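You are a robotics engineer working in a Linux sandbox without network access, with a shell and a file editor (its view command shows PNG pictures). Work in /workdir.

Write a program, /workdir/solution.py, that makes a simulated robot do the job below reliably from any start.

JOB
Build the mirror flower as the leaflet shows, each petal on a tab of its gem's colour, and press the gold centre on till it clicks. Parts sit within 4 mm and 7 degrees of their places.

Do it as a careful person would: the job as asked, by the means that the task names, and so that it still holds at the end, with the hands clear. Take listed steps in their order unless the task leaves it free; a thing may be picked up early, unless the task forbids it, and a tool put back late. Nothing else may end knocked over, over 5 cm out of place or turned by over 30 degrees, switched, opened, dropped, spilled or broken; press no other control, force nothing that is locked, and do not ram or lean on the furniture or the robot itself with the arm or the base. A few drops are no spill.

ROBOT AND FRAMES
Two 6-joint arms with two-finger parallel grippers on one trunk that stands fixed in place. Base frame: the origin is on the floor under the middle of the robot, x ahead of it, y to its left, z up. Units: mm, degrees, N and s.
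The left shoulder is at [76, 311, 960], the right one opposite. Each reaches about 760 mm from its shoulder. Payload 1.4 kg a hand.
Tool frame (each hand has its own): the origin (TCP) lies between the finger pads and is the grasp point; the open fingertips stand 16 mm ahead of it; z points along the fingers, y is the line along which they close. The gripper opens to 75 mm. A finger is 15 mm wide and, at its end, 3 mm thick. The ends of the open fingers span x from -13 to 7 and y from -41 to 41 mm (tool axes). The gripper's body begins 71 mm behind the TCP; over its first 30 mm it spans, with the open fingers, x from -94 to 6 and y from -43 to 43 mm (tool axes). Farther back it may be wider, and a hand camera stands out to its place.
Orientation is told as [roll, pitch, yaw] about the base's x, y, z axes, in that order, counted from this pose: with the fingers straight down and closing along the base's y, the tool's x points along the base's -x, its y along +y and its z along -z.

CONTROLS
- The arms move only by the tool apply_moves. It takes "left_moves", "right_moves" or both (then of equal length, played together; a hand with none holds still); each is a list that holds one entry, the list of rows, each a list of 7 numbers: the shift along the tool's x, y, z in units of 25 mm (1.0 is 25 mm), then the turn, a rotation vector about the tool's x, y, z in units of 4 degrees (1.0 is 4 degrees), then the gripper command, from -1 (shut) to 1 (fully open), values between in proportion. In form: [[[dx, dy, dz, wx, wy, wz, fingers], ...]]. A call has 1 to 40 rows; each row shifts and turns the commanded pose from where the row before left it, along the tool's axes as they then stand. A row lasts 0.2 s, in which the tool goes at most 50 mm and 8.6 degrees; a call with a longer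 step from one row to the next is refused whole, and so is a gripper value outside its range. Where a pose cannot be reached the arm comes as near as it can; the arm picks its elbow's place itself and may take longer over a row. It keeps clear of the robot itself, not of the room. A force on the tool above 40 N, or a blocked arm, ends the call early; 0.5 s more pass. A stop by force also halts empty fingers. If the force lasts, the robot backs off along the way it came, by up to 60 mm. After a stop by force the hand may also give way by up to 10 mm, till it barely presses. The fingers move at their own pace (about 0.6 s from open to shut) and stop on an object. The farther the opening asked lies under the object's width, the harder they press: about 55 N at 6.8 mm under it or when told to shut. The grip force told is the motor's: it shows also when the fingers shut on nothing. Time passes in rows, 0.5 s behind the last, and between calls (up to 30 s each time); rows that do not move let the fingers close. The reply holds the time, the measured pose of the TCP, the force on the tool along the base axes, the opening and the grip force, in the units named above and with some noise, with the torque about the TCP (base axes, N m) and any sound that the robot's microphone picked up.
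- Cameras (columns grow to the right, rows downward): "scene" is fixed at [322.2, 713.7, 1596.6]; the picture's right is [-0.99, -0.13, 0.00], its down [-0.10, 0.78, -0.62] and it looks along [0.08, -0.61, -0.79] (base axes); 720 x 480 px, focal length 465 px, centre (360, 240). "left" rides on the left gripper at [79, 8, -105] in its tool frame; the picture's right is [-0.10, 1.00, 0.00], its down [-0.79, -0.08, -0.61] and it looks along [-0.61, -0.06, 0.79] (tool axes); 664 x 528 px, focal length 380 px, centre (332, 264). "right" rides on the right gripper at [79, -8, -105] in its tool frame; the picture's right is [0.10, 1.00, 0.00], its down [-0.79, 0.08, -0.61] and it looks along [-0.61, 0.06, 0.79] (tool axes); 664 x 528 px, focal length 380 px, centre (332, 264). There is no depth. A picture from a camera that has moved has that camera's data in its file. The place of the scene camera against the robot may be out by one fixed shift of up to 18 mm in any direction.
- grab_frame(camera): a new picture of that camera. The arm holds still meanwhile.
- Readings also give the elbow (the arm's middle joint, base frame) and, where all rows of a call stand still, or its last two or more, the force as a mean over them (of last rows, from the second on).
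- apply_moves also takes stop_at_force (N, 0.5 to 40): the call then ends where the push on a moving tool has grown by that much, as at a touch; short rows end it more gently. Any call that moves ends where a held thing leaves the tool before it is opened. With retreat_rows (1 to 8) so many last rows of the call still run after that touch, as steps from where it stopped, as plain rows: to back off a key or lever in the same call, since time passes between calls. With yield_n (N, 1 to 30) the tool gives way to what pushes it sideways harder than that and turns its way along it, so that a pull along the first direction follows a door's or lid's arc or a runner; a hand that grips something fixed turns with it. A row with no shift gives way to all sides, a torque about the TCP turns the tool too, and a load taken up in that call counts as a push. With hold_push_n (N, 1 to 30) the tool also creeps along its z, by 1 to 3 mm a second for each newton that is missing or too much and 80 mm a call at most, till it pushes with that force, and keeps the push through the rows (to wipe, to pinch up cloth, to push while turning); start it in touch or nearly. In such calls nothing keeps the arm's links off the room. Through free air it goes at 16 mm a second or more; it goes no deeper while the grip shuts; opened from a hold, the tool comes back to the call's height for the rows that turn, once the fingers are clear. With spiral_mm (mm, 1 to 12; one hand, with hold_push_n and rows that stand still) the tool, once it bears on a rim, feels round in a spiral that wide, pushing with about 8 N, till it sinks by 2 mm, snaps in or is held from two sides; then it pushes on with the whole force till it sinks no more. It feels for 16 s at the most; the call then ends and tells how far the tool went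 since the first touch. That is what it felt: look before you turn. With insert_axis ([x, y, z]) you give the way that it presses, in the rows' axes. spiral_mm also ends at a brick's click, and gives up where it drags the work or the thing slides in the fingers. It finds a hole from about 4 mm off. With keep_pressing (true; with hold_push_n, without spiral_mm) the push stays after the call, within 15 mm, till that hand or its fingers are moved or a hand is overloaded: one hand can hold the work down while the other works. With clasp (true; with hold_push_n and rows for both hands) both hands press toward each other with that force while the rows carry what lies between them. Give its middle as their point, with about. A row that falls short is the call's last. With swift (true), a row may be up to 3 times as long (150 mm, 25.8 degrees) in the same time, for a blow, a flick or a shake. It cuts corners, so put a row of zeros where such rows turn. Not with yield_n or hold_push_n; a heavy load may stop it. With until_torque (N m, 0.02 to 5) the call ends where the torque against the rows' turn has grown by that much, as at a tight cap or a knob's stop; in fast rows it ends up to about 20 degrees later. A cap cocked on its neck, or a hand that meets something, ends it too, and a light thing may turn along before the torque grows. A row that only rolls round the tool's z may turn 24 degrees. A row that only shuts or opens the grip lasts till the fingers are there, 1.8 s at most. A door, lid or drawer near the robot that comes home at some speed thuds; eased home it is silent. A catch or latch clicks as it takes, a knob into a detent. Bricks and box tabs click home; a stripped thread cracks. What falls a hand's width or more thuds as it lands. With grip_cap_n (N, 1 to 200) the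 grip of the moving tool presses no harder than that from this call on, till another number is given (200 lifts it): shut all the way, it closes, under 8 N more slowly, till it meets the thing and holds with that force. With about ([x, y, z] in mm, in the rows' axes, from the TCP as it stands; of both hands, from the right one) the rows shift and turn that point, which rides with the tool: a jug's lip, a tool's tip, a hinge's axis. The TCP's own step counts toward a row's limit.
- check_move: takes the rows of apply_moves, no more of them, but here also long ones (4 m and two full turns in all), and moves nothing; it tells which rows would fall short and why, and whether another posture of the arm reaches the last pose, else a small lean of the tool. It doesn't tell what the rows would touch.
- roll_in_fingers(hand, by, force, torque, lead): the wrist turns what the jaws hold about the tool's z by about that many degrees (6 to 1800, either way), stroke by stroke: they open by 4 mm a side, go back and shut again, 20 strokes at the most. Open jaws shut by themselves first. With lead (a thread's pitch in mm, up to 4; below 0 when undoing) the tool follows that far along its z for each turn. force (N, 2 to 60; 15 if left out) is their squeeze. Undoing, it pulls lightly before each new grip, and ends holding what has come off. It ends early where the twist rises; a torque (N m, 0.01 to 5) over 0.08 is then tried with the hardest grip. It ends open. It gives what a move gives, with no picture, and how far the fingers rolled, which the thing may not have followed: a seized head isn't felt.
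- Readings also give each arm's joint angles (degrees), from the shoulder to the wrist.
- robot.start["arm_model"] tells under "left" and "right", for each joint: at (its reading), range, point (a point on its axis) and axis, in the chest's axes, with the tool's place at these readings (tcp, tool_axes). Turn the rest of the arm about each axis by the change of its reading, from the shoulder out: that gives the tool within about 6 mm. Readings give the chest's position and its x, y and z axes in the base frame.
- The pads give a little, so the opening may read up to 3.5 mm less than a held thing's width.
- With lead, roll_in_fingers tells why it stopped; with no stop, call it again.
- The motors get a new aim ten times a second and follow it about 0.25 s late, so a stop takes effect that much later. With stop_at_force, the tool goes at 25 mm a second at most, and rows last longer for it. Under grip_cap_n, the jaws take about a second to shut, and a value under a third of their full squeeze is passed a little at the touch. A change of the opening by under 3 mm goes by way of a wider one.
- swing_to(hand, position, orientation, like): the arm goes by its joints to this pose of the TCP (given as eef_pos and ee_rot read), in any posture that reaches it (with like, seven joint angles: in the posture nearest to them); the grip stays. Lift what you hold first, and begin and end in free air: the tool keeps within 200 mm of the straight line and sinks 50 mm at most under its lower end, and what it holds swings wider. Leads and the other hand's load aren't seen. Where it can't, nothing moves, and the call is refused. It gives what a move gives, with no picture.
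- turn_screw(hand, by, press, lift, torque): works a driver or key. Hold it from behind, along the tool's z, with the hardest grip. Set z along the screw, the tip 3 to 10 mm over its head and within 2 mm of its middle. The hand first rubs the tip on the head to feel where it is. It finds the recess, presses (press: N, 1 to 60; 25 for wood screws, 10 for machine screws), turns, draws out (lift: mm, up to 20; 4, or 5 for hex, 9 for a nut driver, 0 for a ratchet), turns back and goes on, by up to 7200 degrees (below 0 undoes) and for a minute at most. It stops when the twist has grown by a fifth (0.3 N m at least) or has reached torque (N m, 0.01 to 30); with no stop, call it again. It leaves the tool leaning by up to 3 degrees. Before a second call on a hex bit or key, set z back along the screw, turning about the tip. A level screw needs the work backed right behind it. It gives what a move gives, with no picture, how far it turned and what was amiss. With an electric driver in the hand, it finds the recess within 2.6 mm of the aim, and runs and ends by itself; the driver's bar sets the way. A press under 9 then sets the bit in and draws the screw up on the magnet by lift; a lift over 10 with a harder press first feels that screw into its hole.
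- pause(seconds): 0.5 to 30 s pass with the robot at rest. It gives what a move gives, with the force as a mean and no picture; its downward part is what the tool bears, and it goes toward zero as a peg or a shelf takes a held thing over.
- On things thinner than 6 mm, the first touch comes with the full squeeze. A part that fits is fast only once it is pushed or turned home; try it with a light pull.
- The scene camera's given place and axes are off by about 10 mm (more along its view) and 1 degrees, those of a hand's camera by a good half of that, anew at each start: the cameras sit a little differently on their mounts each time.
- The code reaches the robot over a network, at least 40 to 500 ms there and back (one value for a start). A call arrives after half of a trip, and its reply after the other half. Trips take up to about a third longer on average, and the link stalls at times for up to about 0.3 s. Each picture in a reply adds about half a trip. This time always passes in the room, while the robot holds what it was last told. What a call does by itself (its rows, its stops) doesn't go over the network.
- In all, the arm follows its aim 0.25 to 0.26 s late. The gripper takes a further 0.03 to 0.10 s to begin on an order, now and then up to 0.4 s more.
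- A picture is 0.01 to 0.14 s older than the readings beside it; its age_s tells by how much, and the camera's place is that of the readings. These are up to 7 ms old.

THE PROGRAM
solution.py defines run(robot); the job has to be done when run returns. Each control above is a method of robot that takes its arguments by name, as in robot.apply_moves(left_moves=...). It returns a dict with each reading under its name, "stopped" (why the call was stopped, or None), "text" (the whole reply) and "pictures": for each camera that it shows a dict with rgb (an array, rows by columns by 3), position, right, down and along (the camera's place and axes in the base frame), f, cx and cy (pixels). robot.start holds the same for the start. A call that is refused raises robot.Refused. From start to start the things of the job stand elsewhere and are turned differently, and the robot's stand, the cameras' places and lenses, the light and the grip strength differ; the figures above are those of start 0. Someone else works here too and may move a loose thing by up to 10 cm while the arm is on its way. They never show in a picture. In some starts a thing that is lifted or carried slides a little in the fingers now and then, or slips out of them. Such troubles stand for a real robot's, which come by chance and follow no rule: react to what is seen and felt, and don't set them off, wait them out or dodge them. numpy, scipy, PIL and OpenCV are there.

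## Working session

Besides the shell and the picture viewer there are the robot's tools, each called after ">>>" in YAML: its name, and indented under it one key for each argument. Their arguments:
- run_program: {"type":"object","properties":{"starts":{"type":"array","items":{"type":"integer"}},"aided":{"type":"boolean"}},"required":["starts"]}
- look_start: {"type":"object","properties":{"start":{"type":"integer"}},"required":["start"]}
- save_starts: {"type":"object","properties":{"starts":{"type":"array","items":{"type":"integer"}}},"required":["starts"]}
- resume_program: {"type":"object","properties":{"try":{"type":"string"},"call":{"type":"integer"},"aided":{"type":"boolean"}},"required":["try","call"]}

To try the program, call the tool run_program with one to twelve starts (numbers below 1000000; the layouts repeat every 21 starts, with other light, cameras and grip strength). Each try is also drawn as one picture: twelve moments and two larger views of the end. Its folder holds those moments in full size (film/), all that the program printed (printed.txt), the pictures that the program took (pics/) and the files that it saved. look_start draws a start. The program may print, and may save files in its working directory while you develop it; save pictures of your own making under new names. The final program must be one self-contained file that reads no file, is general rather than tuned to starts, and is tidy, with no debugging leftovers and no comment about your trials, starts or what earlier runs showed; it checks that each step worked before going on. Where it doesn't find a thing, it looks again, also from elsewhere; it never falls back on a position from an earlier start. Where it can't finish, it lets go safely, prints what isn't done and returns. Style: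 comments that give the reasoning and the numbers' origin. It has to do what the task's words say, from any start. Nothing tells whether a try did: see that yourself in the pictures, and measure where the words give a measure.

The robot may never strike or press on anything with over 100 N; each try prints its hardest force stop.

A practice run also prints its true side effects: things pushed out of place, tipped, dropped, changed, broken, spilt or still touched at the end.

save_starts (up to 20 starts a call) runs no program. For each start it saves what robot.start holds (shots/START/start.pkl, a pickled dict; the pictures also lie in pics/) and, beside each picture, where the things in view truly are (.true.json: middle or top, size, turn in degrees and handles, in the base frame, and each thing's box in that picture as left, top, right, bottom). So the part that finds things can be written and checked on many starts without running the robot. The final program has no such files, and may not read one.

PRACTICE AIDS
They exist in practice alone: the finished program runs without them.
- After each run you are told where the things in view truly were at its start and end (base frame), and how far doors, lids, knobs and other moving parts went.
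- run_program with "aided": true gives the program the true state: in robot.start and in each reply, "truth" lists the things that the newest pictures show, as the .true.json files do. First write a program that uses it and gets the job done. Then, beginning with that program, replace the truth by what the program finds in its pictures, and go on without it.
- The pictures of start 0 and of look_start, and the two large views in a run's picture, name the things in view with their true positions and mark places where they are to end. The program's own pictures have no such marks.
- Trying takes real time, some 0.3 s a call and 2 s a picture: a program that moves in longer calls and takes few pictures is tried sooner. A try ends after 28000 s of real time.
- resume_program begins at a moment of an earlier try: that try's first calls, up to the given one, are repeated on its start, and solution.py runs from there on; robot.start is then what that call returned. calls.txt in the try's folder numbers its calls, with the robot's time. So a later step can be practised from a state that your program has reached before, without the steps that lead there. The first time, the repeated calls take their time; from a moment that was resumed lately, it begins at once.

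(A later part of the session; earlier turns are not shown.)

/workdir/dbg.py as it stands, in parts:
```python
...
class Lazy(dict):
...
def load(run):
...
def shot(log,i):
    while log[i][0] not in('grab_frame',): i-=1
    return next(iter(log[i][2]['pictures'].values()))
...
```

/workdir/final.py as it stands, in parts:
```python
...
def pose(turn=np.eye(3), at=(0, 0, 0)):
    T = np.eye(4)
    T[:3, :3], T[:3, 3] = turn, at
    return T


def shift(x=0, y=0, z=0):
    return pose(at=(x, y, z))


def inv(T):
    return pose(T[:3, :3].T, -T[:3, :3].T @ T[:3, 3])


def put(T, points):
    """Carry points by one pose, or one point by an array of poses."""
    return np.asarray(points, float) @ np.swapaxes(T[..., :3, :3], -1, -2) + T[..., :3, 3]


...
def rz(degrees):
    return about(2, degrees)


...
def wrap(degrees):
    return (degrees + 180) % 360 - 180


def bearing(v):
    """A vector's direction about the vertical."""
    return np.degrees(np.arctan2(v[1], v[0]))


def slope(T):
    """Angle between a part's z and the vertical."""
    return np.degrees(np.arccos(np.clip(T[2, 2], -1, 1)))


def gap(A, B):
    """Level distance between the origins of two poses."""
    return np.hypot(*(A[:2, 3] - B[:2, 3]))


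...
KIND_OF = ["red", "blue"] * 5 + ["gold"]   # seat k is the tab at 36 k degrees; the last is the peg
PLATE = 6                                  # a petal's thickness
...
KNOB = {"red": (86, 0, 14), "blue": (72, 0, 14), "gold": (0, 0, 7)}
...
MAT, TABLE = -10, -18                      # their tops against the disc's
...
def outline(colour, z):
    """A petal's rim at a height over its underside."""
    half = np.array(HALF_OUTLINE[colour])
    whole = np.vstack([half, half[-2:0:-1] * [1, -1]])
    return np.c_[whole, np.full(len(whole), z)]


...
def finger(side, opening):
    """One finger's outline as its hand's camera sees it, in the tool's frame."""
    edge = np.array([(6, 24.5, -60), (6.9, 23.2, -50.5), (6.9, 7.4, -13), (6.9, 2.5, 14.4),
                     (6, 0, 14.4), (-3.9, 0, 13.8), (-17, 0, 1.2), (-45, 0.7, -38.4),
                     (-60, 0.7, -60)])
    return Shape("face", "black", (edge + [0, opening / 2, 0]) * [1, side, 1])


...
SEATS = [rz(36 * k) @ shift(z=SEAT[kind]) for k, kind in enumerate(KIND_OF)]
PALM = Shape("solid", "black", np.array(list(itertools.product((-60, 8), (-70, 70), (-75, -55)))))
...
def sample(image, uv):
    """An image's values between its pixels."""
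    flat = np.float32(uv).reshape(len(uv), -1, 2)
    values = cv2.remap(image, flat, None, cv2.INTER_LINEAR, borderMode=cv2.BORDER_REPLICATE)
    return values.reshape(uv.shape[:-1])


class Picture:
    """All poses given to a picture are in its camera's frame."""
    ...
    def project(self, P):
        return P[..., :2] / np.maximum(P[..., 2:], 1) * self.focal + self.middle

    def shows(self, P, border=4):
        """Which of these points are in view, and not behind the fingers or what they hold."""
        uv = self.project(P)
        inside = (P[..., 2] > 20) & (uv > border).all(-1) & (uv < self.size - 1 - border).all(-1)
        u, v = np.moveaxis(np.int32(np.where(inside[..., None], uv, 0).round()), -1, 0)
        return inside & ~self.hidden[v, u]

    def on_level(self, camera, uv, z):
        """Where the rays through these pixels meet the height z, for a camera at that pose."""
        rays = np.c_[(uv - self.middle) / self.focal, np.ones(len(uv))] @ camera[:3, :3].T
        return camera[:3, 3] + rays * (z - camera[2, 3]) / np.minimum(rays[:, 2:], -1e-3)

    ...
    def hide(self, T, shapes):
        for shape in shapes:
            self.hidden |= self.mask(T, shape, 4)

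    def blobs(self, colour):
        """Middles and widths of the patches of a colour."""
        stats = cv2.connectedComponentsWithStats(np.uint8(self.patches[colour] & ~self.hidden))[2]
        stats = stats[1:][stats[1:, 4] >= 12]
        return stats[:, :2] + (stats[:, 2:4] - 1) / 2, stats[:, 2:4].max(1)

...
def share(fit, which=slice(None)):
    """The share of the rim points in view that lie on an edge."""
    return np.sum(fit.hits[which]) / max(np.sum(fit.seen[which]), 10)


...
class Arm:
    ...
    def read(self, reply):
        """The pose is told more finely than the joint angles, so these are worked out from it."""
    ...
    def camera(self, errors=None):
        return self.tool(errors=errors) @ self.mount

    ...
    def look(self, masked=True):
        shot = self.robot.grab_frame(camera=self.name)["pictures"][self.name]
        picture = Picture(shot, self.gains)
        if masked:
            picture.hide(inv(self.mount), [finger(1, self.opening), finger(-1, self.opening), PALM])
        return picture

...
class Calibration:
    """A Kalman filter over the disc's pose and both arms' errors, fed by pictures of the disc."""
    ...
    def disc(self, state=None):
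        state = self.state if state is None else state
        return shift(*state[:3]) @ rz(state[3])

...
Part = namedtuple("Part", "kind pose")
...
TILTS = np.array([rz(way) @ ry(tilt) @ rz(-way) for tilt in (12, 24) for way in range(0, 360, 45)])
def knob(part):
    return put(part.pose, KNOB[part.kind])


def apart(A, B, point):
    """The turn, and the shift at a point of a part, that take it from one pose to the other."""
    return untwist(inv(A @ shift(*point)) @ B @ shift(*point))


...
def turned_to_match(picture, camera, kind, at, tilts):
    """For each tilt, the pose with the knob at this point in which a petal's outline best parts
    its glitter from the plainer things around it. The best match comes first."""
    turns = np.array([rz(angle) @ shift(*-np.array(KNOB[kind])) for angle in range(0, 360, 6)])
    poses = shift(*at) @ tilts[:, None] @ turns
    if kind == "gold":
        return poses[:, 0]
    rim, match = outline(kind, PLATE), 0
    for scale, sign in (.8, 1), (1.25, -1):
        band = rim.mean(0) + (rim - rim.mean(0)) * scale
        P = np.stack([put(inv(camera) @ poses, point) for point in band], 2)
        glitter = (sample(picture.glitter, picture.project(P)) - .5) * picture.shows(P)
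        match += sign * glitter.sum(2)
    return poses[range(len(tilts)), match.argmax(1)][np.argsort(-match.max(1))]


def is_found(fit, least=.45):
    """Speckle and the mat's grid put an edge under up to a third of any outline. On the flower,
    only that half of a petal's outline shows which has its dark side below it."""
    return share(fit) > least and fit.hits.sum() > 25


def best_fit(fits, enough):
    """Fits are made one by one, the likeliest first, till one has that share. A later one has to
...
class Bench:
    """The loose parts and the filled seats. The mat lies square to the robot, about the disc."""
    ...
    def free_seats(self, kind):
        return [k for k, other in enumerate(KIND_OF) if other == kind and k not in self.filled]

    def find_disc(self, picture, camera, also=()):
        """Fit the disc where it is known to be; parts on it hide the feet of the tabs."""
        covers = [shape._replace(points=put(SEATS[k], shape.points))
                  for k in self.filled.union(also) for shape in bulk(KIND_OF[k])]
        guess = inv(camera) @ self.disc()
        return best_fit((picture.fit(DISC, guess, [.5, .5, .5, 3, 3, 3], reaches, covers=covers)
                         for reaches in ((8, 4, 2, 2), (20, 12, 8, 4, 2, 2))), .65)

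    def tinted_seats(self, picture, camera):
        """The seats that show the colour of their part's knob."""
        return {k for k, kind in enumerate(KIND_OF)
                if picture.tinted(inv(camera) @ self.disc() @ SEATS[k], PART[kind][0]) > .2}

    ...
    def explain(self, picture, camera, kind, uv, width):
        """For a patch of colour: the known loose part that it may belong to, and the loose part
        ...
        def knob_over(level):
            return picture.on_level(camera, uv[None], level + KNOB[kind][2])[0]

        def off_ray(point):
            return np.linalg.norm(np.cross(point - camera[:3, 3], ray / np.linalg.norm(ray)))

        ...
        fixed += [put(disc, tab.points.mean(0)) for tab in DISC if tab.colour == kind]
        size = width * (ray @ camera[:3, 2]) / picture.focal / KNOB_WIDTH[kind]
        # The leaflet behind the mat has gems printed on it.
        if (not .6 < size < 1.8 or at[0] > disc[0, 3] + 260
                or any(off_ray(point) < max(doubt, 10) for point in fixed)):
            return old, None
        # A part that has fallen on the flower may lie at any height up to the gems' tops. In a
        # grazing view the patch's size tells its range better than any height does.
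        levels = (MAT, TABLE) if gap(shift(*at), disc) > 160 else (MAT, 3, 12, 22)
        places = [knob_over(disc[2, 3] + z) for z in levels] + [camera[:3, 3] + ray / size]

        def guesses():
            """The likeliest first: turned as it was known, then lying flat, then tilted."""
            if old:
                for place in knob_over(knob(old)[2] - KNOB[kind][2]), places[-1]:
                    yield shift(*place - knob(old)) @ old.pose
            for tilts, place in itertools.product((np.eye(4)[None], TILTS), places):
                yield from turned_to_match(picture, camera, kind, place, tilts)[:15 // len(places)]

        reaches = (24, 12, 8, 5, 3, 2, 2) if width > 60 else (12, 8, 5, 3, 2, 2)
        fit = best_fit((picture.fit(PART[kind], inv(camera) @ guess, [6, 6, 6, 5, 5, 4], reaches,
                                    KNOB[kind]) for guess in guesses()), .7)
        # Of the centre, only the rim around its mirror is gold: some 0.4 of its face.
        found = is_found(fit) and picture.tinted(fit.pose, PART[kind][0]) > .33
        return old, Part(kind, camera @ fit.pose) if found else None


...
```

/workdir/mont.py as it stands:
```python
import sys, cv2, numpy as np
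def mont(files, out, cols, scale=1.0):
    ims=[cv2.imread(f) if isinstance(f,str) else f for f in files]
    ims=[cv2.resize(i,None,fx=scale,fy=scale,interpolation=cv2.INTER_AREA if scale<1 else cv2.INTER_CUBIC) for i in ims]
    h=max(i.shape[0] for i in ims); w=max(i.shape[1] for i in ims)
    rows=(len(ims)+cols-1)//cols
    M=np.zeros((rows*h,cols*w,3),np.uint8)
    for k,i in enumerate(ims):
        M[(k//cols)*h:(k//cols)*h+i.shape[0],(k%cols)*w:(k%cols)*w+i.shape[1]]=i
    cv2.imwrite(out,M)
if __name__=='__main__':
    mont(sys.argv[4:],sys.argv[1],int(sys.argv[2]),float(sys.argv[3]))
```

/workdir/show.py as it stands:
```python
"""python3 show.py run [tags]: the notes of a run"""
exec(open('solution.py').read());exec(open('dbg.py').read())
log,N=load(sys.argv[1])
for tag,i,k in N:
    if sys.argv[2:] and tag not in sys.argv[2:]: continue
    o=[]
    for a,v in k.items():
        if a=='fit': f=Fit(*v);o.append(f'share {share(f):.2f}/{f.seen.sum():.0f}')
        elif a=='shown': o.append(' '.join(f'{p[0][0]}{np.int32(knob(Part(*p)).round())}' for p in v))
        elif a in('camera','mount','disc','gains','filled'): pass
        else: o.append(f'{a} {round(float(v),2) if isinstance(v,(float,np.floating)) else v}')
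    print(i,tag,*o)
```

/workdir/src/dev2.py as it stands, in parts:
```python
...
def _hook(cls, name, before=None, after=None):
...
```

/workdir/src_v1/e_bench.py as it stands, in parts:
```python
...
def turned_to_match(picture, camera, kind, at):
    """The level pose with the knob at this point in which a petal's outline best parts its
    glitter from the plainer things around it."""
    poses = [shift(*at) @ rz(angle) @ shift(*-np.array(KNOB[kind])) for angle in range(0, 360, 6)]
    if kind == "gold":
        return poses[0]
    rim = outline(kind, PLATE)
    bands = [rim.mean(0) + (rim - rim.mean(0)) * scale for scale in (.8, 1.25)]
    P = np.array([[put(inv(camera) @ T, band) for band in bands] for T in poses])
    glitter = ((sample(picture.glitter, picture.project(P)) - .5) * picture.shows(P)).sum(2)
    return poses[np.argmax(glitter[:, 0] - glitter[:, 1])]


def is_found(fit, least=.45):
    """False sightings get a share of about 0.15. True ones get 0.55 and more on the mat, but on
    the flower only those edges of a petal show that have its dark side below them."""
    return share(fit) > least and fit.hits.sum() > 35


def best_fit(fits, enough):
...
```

```bash
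cd /workdir; cat > t29.py <<'EOF'
"""benchmark of explain on petals that lie on the flower (seated ones taken as unknown) and on the mat"""
import sys
exec(open(sys.argv[1]).read());exec(open('dbg.py').read())
import os
def picture_at(log,i,mount,gains):
    s=shot(log,i);j=i
    while log[j][0]!='grab_frame': j-=1
    name=log[j][1]['camera']
    while name+'_width' not in log[j][2]: j-=1
    w=log[j][2][name+'_width']
    return s,w
def make(c):
    p=Picture(c['shot'],c['gains']);p.hide(inv(c['mount']),[finger(1,c['w']),finger(-1,c['w']),PALM]);return p
if not os.path.exists('bench.pkl'):
    C=[];rng=np.random.default_rng(0)
    for run in '016_start42 016_start44 016_start50 016_start53 016_start57 016_start58 015_start35 015_start31 016_start60 016_start54'.split():
        log,N=load(run)
        for t,i,k in N:
            if t!='look': continue
            s,w=picture_at(log,i,k['mount'],k['gains']);c=dict(run=run,i=i,shot=s,w=w,mount=k['mount'],gains=k['gains'],disc=k['disc'],cam=k['camera'],filled=k['filled'])
            for p in k['shown']:
                if rng.random()<.12: C.append({**c,'kind':p[0],'T':p[1],'where':'mat'})
            top='blue' if any(KIND_OF[n]=='blue' for n in k['filled']) else 'red'
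            if not k['filled'] or rng.random()<.4: continue
            pic=make(c);cal=Calibration();cal.state[:4]=[*k['disc'][:3,3],bearing(k['disc'][:,0])];b=Bench(cal);b.filled=set(k['filled'])
            ks=[n for n in b.tinted_seats(pic,k['camera'])&k['filled'] if KIND_OF[n]==top and pic.shows(put(inv(k['camera'])@k['disc']@SEATS[n],outline(top,6))).mean()>.8]
            if not ks: continue
            d=b.find_disc(pic,k['camera'])
            if share(d)<.6: continue
            n=ks[rng.integers(len(ks))]
            C.append({**c,'kind':top,'T':k['camera']@d.pose@SEATS[n],'where':'flower','filled':k['filled']-{n}})
    for c in C: c['shot']=dict(c['shot'])
    pickle.dump(C,open('bench.pkl','wb'))
C=pickle.load(open('bench.pkl','rb'));res={}
for c in C:
    if sys.argv[2:] and c['where']!=sys.argv[2]: continue
    c['shot']=Lazy(c['shot']);pic=make(c);kind=c['kind'];cal=Calibration();cal.state[:4]=[*c['disc'][:3,3],bearing(c['disc'][:,0])];b=Bench(cal);b.filled=set(c['filled'])
    uvs,ws=pic.blobs(kind);want=pic.project(put(inv(c['cam'])@c['T'],KNOB[kind]));j=np.linalg.norm(uvs-want,axis=1).argmin()
    t0=time.time();_,new=b.explain(pic,c['cam'],kind,uvs[j],ws[j]);dt=time.time()-t0
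    if new is None: r='none'
    else:
        off=apart(c['T'],new.pose,KNOB[kind]);r='ok' if (kind=='gold' or abs(off[2])<8) and abs(off[:2]).max()<10 and np.linalg.norm(off[3:])<(6 if c['where']=='flower' else 12) else 'wrong'
    res.setdefault((c['where'],kind),[]).append((r,dt))
for k,v in sorted(res.items()): print(k,{r:sum(x[0]==r for x in v) for r in('ok','wrong','none')},round(np.mean([x[1] for x in v]),2),'s')
EOF
time python3 t29.py final.py
```

```text
('flower', 'blue') {'ok': 15, 'wrong': 4, 'none': 16} 1.43 s
('flower', 'red') {'ok': 18, 'wrong': 8, 'none': 22} 1.71 s
('mat', 'blue') {'ok': 20, 'wrong': 7, 'none': 0} 0.22 s
('mat', 'gold') {'ok': 3, 'wrong': 0, 'none': 0} 0.12 s
('mat', 'red') {'ok': 17, 'wrong': 0, 'none': 0} 0.25 s
real	3m7.076s
user	3m0.449s
sys	0m0.920s
```

```bash
cd /workdir; cat > t30.py <<'EOF'
"""rank of the true turn under several scores"""
import sys
exec(open('final.py').read());exec(open('dbg.py').read())
C=pickle.load(open('bench.pkl','rb'));R={}
turns=np.arange(0,360,6)
for c in C:
    kind=c['kind']
    if kind=='gold': continue
    c['shot']=Lazy(c['shot']);pic=Picture(c['shot'],c['gains']);pic.hide(inv(c['mount']),[finger(1,c['w']),finger(-1,c['w']),PALM]);cam=c['cam']
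    uvs,ws=pic.blobs(kind);want=pic.project(put(inv(cam)@c['T'],KNOB[kind]));j=np.linalg.norm(uvs-want,axis=1).argmin()
    z=put(c['T'],KNOB[kind])[2]+np.random.default_rng(c['i']).uniform(-4,4)
    at=pic.on_level(cam,uvs[j][None],z)[0]
    poses=inv(cam)@shift(*at)@np.array([rz(a)@shift(*-np.array(KNOB[kind])) for a in turns])
    rim=outline(kind,PLATE);out=np.cross(np.roll(rim,-1,0)-np.roll(rim,1,0),(0,0,1));out/=np.linalg.norm(out,axis=1)[:,None]
    grey=cv2.blur((pic.maps['grey']/(pic.light+.02)).clip(-.1,.4),(3,3));G=2*grey+.2
    def at_(m,pts):
        P=np.stack([put(poses,p) for p in pts],1);return sample(np.float32(m),pic.project(P)),pic.shows(P)
    sc=lambda s:rim.mean(0)+(rim-rim.mean(0))*s
    S={}
    a,sa=at_(pic.glitter,sc(.8));b,sb=at_(pic.glitter,sc(1.25));S['old']=((a-.5)*sa-(b-.5)*sb).sum(1)
    for nm,m in('gl',pic.glitter),('G',G):
      for ins,outs in ((-4,),(0,2,4,6)),((-3,-6),(0,2,4,6)),((-2,-4,-6),(0,1.5,3,4.5)),((-2,-4,-6,-8),(0,2,4,6)),((-1.5,-3,-4.5),(0,1.5,3)):
        I=[at_(m,rim+out*d) for d in ins];O=[at_(m,rim+out*d) for d in outs]
        vis=np.all([s for _,s in I+O],0)
        S[f'{nm}{ins}{outs}']=((np.min([v for v,_ in I],0)-np.min([v for v,_ in O],0))*vis).sum(1)
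    true=bearing(c['T'][:,0])
    for k,s in S.items():
        peaks=[n for n in np.argsort(-s) if s[n]>=s[n-1] and s[n]>=s[(n+1)%60]]
        r=next((n for n,p in enumerate(peaks) if abs(wrap(turns[p]-true))<10),9)
        R.setdefault(k,{}).setdefault((c['where'],kind),[]).append(r)
for k,v in R.items(): print(f'{k:40}',*[f"{w[0][:2]}-{w[1]}: {np.mean(np.array(r)<1):.2f} {np.mean(np.array(r)<2):.2f} {np.mean(np.array(r)<3):.2f} |" for w,r in sorted(v.items())])
EOF
python3 t30.py
```

```text
old                                      fl-blue: 0.20 0.26 0.43 | fl-red: 0.48 0.54 0.56 | ma-blue: 0.70 0.78 0.81 | ma-red: 0.71 0.88 0.88 |
gl(-4,)(0, 2, 4, 6)                      fl-blue: 0.23 0.34 0.49 | fl-red: 0.02 0.02 0.02 | ma-blue: 0.00 0.04 0.04 | ma-red: 0.00 0.00 0.00 |
gl(-3, -6)(0, 2, 4, 6)                   fl-blue: 0.06 0.14 0.23 | fl-red: 0.02 0.02 0.02 | ma-blue: 0.04 0.04 0.04 | ma-red: 0.00 0.00 0.00 |
gl(-2, -4, -6)(0, 1.5, 3, 4.5)           fl-blue: 0.11 0.29 0.31 | fl-red: 0.02 0.02 0.02 | ma-blue: 0.04 0.04 0.04 | ma-red: 0.00 0.00 0.00 |
gl(-2, -4, -6, -8)(0, 2, 4, 6)           fl-blue: 0.06 0.09 0.14 | fl-red: 0.02 0.02 0.02 | ma-blue: 0.04 0.04 0.04 | ma-red: 0.00 0.00 0.00 |
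gl(-1.5, -3, -4.5)(0, 1.5, 3)            fl-blue: 0.34 0.40 0.46 | fl-red: 0.00 0.02 0.02 | ma-blue: 0.04 0.04 0.04 | ma-red: 0.00 0.00 0.00 |
G(-4,)(0, 2, 4, 6)                       fl-blue: 0.29 0.57 0.69 | fl-red: 0.06 0.19 0.27 | ma-blue: 0.00 0.04 0.04 | ma-red: 0.00 0.00 0.00 |
G(-3, -6)(0, 2, 4, 6)                    fl-blue: 0.09 0.20 0.37 | fl-red: 0.10 0.19 0.23 | ma-blue: 0.04 0.04 0.04 | ma-red: 0.00 0.00 0.00 |
G(-2, -4, -6)(0, 1.5, 3, 4.5)            fl-blue: 0.14 0.46 0.49 | fl-red: 0.12 0.25 0.33 | ma-blue: 0.04 0.04 0.04 | ma-red: 0.00 0.00 0.00 |
G(-2, -4, -6, -8)(0, 2, 4, 6)            fl-blue: 0.00 0.11 0.17 | fl-red: 0.08 0.23 0.33 | ma-blue: 0.04 0.04 0.04 | ma-red: 0.00 0.00 0.00 |
G(-1.5, -3, -4.5)(0, 1.5, 3)             fl-blue: 0.46 0.57 0.71 | fl-red: 0.31 0.40 0.44 | ma-blue: 0.04 0.04 0.04 | ma-red: 0.00 0.00 0.00 |
```

```bash
cd /workdir; sed -i 's/np.roll(rim,1,0),(0,0,1));/np.roll(rim,1,0),(0,0,-1));/' t30.py; python3 t30.py
```

```text
old                                      fl-blue: 0.20 0.26 0.43 | fl-red: 0.48 0.54 0.56 | ma-blue: 0.70 0.78 0.81 | ma-red: 0.71 0.88 0.88 |
gl(-4,)(0, 2, 4, 6)                      fl-blue: 0.26 0.40 0.57 | fl-red: 0.75 0.79 0.83 | ma-blue: 0.74 0.74 0.74 | ma-red: 0.88 0.94 0.94 |
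gl(-3, -6)(0, 2, 4, 6)                   fl-blue: 0.26 0.40 0.49 | fl-red: 0.69 0.71 0.71 | ma-blue: 0.74 0.78 0.78 | ma-red: 0.94 0.94 0.94 |
gl(-2, -4, -6)(0, 1.5, 3, 4.5)           fl-blue: 0.26 0.46 0.46 | fl-red: 0.60 0.69 0.73 | ma-blue: 0.70 0.85 0.85 | ma-red: 0.94 0.94 0.94 |
gl(-2, -4, -6, -8)(0, 2, 4, 6)           fl-blue: 0.17 0.34 0.49 | fl-red: 0.56 0.58 0.69 | ma-blue: 0.67 0.74 0.74 | ma-red: 0.94 0.94 0.94 |
gl(-1.5, -3, -4.5)(0, 1.5, 3)            fl-blue: 0.31 0.46 0.54 | fl-red: 0.60 0.62 0.75 | ma-blue: 0.78 0.81 0.85 | ma-red: 1.00 1.00 1.00 |
G(-4,)(0, 2, 4, 6)                       fl-blue: 0.26 0.40 0.54 | fl-red: 0.27 0.27 0.33 | ma-blue: 0.74 0.74 0.74 | ma-red: 0.88 0.88 0.88 |
G(-3, -6)(0, 2, 4, 6)                    fl-blue: 0.20 0.31 0.46 | fl-red: 0.23 0.23 0.29 | ma-blue: 0.74 0.78 0.78 | ma-red: 0.94 0.94 0.94 |
G(-2, -4, -6)(0, 1.5, 3, 4.5)            fl-blue: 0.26 0.40 0.46 | fl-red: 0.27 0.29 0.33 | ma-blue: 0.70 0.81 0.85 | ma-red: 1.00 1.00 1.00 |
G(-2, -4, -6, -8)(0, 2, 4, 6)            fl-blue: 0.09 0.17 0.26 | fl-red: 0.23 0.23 0.23 | ma-blue: 0.67 0.70 0.70 | ma-red: 0.94 0.94 0.94 |
G(-1.5, -3, -4.5)(0, 1.5, 3)             fl-blue: 0.37 0.46 0.49 | fl-red: 0.27 0.29 0.33 | ma-blue: 0.78 0.81 0.85 | ma-red: 1.00 1.00 1.00 |
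```

```bash
cd /workdir; python3 - <<'EOF'
s=open('final.py').read()
def sub(s,a,b):
    assert s.count(a)==1,(a,s.count(a));return s.replace(a,b)
a=s.index('    rim, match = outline(kind, PLATE), 0');b=s.index('def is_found(')
new='''    rim = outline(kind, PLATE)
    out = np.cross((0, 0, 1), np.roll(rim, -1, 0) - np.roll(rim, 1, 0))
    out /= np.linalg.norm(out, axis=1, keepdims=True)
    match = 0
    for point, way in zip(rim, out):
        # Inside the rim all glitters; on it or just outside lies its dark side, or something plain.
        P = np.stack([put(inv(camera) @ poses, point + mm * way) for mm in OFFSETS], 2)
        glitter = sample(picture.glitter, picture.project(P))
        match += (glitter[..., :NIN].min(2) - glitter[..., NIN:].min(2)) * picture.shows(P).all(2)
    return poses[range(len(tilts)), match.argmax(1)][np.argsort(-match.max(1))]


'''
for nm,o,n in ('A',(-4,0,2,4,6),1),('B',(-4.5,-3,-1.5,0,1.5,3),3):
    open(f'var{nm}.py','w').write(s[:a]+new.replace('OFFSETS',str(o)).replace('NIN',str(n))+s[b:])
EOF
(python3 t29.py varA.py > a.txt &  python3 t29.py varB.py > b.txt; wait); cat a.txt b.txt
```

```text
('flower', 'blue') {'ok': 19, 'wrong': 8, 'none': 8} 0.98 s
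('flower', 'red') {'ok': 29, 'wrong': 10, 'none': 9} 1.49 s
('mat', 'blue') {'ok': 22, 'wrong': 5, 'none': 0} 0.16 s
('mat', 'gold') {'ok': 3, 'wrong': 0, 'none': 0} 0.07 s
('mat', 'red') {'ok': 16, 'wrong': 1, 'none': 0} 0.14 s
('flower', 'blue') {'ok': 21, 'wrong': 10, 'none': 4} 1.06 s
('flower', 'red') {'ok': 24, 'wrong': 8, 'none': 16} 1.58 s
('mat', 'blue') {'ok': 22, 'wrong': 5, 'none': 0} 0.16 s
('mat', 'gold') {'ok': 3, 'wrong': 0, 'none': 0} 0.08 s
('mat', 'red') {'ok': 17, 'wrong': 0, 'none': 0} 0.11 s
```

```bash
cd /workdir; python3 - <<'EOF'
s=open('t29.py').read()
s=s.replace("    res.setdefault(","    if r=='wrong': print(c['run'][-7:],c['i'],c['where'],kind,off.round(0),f'{share(LAST[0]):.2f} k{share(LAST[0],0):.2f}','w',ws[j],'slope',round(slope(c['T'])))\n    res.setdefault(")
s=s.replace("C=pickle.load(open('bench.pkl','rb'));res={}","C=pickle.load(open('bench.pkl','rb'));res={};LAST=[];_b=best_fit\ndef best_fit(*a):\n    LAST[:]=[_b(*a)];return LAST[0]")
open('t29.py','w').write(s)
EOF
(python3 t29.py varA.py > a.txt &  python3 t29.py varB.py mat > b.txt; wait); cat a.txt b.txt
```

```text
start44 96 mat blue [ -1.  -1. -23.   7.  -5.   2.] 0.84 k0.90 w 25 slope 10
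start44 138 flower red [ -13.   -8. -143.  -10.    2.    4.] 0.49 k0.57 w 52 slope 0
start44 206 mat blue [ -3.  -3. -13.  10. -23.  10.] 0.92 k0.81 w 29 slope 4
start44 206 flower blue [  1. -13.  -5.   1.   1.  -2.] 0.47 k0.38 w 52 slope 0
start44 305 flower blue [ -0.  -6. -10.  -5.  -4.   5.] 0.48 k0.84 w 45 slope 0
start50 128 flower red [ 21.  25. 115.  14.  28.  11.] 0.49 k0.18 w 29 slope 1
start50 181 flower blue [  2. -10.  -5.  -3.  -2.   5.] 0.50 k0.51 w 50 slope 0
start53 153 flower red [-0.  2. -3. -4. -7. -7.] 0.54 k0.53 w 19 slope 0
start53 160 flower red [  9.  10. -77. -24. -19.  23.] 0.48 k0.58 w 18 slope 0
start53 162 flower red [ 1. -0.  2. -2. 10.  7.] 0.54 k0.63 w 24 slope 0
start57 241 flower blue [  1.  -4. 115.  -8.   1.   4.] 0.47 k0.83 w 36 slope 0
start35 67 flower red [ -9.  -2.  -5.  -5. -12.  -8.] 0.47 k0.30 w 55 slope 0
start35 90 flower red [  -1.   -1. -115.    9.  -21.   -9.] 0.46 k0.87 w 27 slope 0
start35 112 flower red [-2.  3. 67. -3. 15.  5.] 0.47 k0.11 w 37 slope 1
start35 127 flower red [-2.  1. -1. -3. -9. -8.] 0.52 k0.59 w 24 slope 0
start35 298 flower blue [   2.    1. -120.   -0.   -0.    0.] 0.45 k0.75 w 32 slope 0
start35 343 flower blue [ 1. -2.  5. -7.  2.  3.] 0.52 k0.71 w 40 slope 0
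start31 37 mat red [-1. 10. -1. -0.  2.  9.] 0.90 k0.77 w 30 slope 10
start31 87 flower red [-1.  1.  2. -2. -3. -6.] 0.58 k0.46 w 25 slope 0
start31 89 mat blue [  -1.    1. -177.   -0.    0.   -0.] 0.55 k1.00 w 14 slope 1
start31 202 flower blue [22. -6.  0.  2.  3. -3.] 0.47 k0.43 w 52 slope 0
start60 176 mat blue [ -2.  -5. -27.   4. -14.   5.] 0.68 k0.69 w 33 slope 9
start54 174 mat blue [ -0.   1. -31.   0.  -0.   0.] 0.74 k0.82 w 28 slope 0
start54 264 flower blue [ -7. -11.  10.   2.  -0.  -3.] 0.47 k0.67 w 48 slope 0
('flower', 'blue') {'ok': 19, 'wrong': 8, 'none': 8} 1.08 s
('flower', 'red') {'ok': 29, 'wrong': 10, 'none': 9} 1.58 s
('mat', 'blue') {'ok': 22, 'wrong': 5, 'none': 0} 0.18 s
('mat', 'gold') {'ok': 3, 'wrong': 0, 'none': 0} 0.09 s
('mat', 'red') {'ok': 16, 'wrong': 1, 'none': 0} 0.13 s
start44 96 mat blue [ -0.  -0. -10.   6.  -5.   2.] 0.85 k0.86 w 25 slope 10
start44 190 mat blue [ -2.   3. -20. -11.  -3.  -4.] 0.87 k0.78 w 47 slope 10
start44 206 mat blue [ -3.  -3. -13.  10. -23.  10.] 0.92 k0.81 w 29 slope 4
start31 89 mat blue [ 0. -1. -9. -0.  0. -0.] 0.79 k1.00 w 14 slope 1
start54 174 mat blue [ -1.   0. -36.   0.  -1.   0.] 0.67 k0.75 w 28 slope 0
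('mat', 'blue') {'ok': 22, 'wrong': 5, 'none': 0} 0.16 s
('mat', 'gold') {'ok': 3, 'wrong': 0, 'none': 0} 0.08 s
('mat', 'red') {'ok': 17, 'wrong': 0, 'none': 0} 0.09 s
```

```bash
cd /workdir; python3 - <<'EOF'
f='final.py'
s=open(f).read()
def sub(a,b):
    global s
    assert s.count(a)==1,(a,s.count(a));s=s.replace(a,b)
a=s.index('    rim, match = outline(kind, PLATE), 0');b=s.index('def is_found(')
s=s[:a]+'''    rim, match = outline(kind, PLATE), 0
    normals = np.cross((0, 0, 1), np.roll(rim, -1, 0) - np.roll(rim, 1, 0))
    for point, normal in zip(rim, normals / np.linalg.norm(normals, axis=1, keepdims=True)):
        # Inside the rim all glitters; on it or just outside is its dark side or something plain.
        across = point + np.outer((-4.5, -3, -1.5, 0, 1.5, 3), normal)
        P = np.stack([put(inv(camera) @ poses, X) for X in across], 2)
        glitter = sample(picture.glitter, picture.project(P))
        match += (glitter[..., :3].min(2) - glitter[..., 3:].min(2)) * picture.shows(P).all(2)
    return poses[range(len(tilts)), match.argmax(1)][np.argsort(-match.max(1))]


'''+s[b:]
a=s.index("        levels = (MAT, TABLE) if gap");b=s.index("        reaches = (24, 12, 8")
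s=s[:a]+'''        on_flower = gap(shift(*at), disc) < 160
        levels = (MAT, 3, 12, 22) if on_flower else (MAT, TABLE)
        places = [knob_over(disc[2, 3] + z) for z in levels] + [camera[:3, 3] + ray / size]
        # A known part is likely to be turned as it was, and one on the flower as the seat that it
        # was on its way to.
        models = [old] if old else []
        if on_flower:
            seats = [Part(kind, disc @ SEATS[k] @ shift(z=9)) for k in self.free_seats(kind)]
            models += sorted(seats, key=lambda seat: off_ray(knob(seat)))[:2]

        def guesses():
            for model in models:
                for place in knob_over(knob(model)[2] - KNOB[kind][2]), places[-1]:
                    yield shift(*place - knob(model)) @ model.pose
            for tilts, place in itertools.product((np.eye(4)[None], TILTS), places):
                yield from turned_to_match(picture, camera, kind, place, tilts)[:15 // len(places)]

'''+s[b:]
sub('''        # A known part is likely to be turned as it was, and one on the flower as the seat that it
        # was on its way to.
''','''        # A known part is likely to be turned as it was. One on the flower is likely to be turned
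        # as the seat that it was meant for, and to lie on top of the posts, some 9 mm too high.
''')
open(f,'w').write(s)
EOF
awk 'length>100{print FILENAME": "FNR": "length}' final.py
python3 t29.py final.py | tail -5
cat final.py src/dev2.py > solution.py; cat >> solution.py <<'EOF'
CARRIES = 7
_hook(Job, "work", lambda j: j.bench.filled.update({0, 1, 2, 3, 4, 6, 7, 8, 9}))
EOF
python3 -m py_compile solution.py
```

```text
('flower', 'blue') {'ok': 24, 'wrong': 7, 'none': 4} 1.33 s
('flower', 'red') {'ok': 26, 'wrong': 7, 'none': 15} 1.79 s
('mat', 'blue') {'ok': 22, 'wrong': 5, 'none': 0} 0.16 s
('mat', 'gold') {'ok': 3, 'wrong': 0, 'none': 0} 0.1 s
('mat', 'red') {'ok': 17, 'wrong': 0, 'none': 0} 0.1 s
```

>>> resume_program:
  try: "017_start73"
  call: 289

```text
start 73: the program ran to its end; ended at 996 s after 178 calls; force stops 0; side effects: none; picture: runs/021_start73/film.png
truly, at the start (base frame, mm): large flower petal middle [381.0, 301.0, 758.0], turned -70.0 degrees; large flower petal middle [431.0, 183.0, 758.0], turned -90.0 degrees; large flower petal middle [419.0, 94.0, 758.0], turned 90.0 degrees; large flower petal middle [579.0, 326.0, 757.0], turned -65.0 degrees; large flower petal middle [619.0, 172.0, 758.0], turned 139.0 degrees; small flower petal middle [392.0, -331.0, 758.0], turned -175.0 degrees; small flower petal middle [430.0, -434.0, 758.0], turned -90.0 degrees; small flower petal middle [518.0, -522.0, 758.0], turned -133.0 degrees; small flower petal middle [683.0, -486.0, 756.0], turned 45.0 degrees; small flower petal middle [621.0, -384.0, 758.0], turned 69.0 degrees; gold flower centre middle [564.0, -291.0, 755.0], turned 39.0 degrees
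truly, at the end (base frame, mm): large flower petal middle [462.0, -62.0, 768.0], turned 54.0 degrees; large flower petal middle [582.0, -100.0, 768.0], turned -89.0 degrees; large flower petal middle [536.0, -163.0, 768.0], turned -162.0 degrees; large flower petal middle [536.0, -38.0, 768.0], turned -17.0 degrees; large flower petal middle [462.0, -139.0, 768.0], turned 125.0 degrees; small flower petal middle [498.0, -153.0, 775.0], turned 162.0 degrees; small flower petal middle [561.0, -133.0, 775.0], turned -125.0 degrees; small flower petal middle [561.0, -68.0, 775.0], turned -54.0 degrees; small flower petal middle [461.0, -100.0, 775.0], turned 89.0 degrees; small flower petal middle [499.0, -48.0, 775.0], turned 17.0 degrees; gold flower centre middle [516.0, -101.0, 780.0], turned 69.0 degrees
Trouble: no small petal is found that can be brought to a free seat
Trouble: no small petal is found that can be brought to a free seat
Trouble: the small petal in the fingers doesn't show clearly
The flower is built.
calls 176 real 460 cpu 60
```

```bash
cd /workdir; python3 show.py 021_start73 look carry pick sunk inspect blob | cut -c1-170 | grep -v "kind gold" | grep -v "look $" | tail -40; cat final.py src/dev2.py > solution.py
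```

```text
19 look g[ 576 -294  760]
37 blob kind blue at [ 459.91 -138.61  765.23] share 0.86/90 knob 0.81 tint 0.82 slope 23.76 z 17.56 far 79.37
37 look b[ 452 -122  779] g[ 562 -259  761]
37 carry text right blue [ 452.38 -121.52  778.79] -> 5 turn -45 lean 0 tilt 0/24
40 blob kind blue at [ 443.87 -118.25  765.23] share 0.55/226 knob 0.67 tint 0.93 slope 15.42 z 28.32 far 83.23
40 look b[ 451 -119  790]
49 pick ok True
58 sunk went [ 0.23 -0.09 -0.1  -0.64  0.06  9.41]
68 inspect
70 look g[ 571 -283  762]
72 blob kind blue at [600.95 -32.52 764.48] share 0.47/115 knob 0.58 tint 0.65 slope 11.13 z 36.05 far 96.87
72 look b[573 -53 797] g[ 572 -280  761]
75 blob kind blue at [603.6  -33.27 764.48] share 0.43/148 knob 0.53 tint 0.67 slope 8.01 z 36.15 far 98.61
81 blob kind blue at [604.04 -33.8  764.48] share 0.46/140 knob 0.34 tint 0.75 slope 9.34 z 25.51 far 98.69
81 look b[583 -44 786]
84 carry text right blue [582.84 -44.15 785.99] -> 1 turn -45 lean 35 tilt 0/9
86 blob kind red at [462.19 -51.07 764.48] share 0.35/206 knob 0.07 tint 0.21 slope 2.67 z 3.61 far 70.47
86 blob kind blue at [584.24 -11.49 764.48] share 0.36/245 knob 0.22 tint 0.62 slope 19.08 z 37.55 far 99.09
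89 blob kind blue at [603.49 -33.52 764.48] share 0.47/167 knob 0.5 tint 0.74 slope 9.32 z 27.35 far 98.39
89 look b[581 -45 788]
97 pick ok True
109 blob kind blue at [416.17  74.92 764.48] share 0.89/150 knob 0.65 tint 0.88 slope 0.77 z 5.21 far 194.64
109 look b[417  76 766]
109 carry text right blue [416.77  75.63 765.69] -> None turn 45 lean 20 tilt 0/1
111 blob kind blue at [413.03  76.67 764.48] share 0.94/246 knob 0.96 tint 0.82 slope 0.54 z 5.07 far 197.82
111 look b[415  76 766]
117 pick ok True
122 carry text right blue [ 381.9  -448.5   764.48] -> 1 turn -15 lean 30 tilt 0/0
124 blob kind blue at [ 381.4  -443.24  764.48] share 0.90/238 knob 0.75 tint 0.83 slope 0.02 z 5.1 far 381.55
124 look b[ 381 -445  766]
128 pick ok True
142 sunk went [0.24 0.06 0.24 0.12 1.61 9.79]
148 inspect
148 carry text right gold [ 571.65 -279.61  760.92] -> 10 turn -45 lean 20 tilt 0/1
150 look g[ 574 -281  758]
156 pick ok True
166 sunk went [-0.2   0.18 -0.2  -0.6   1.81  8.72]
174 inspect
```

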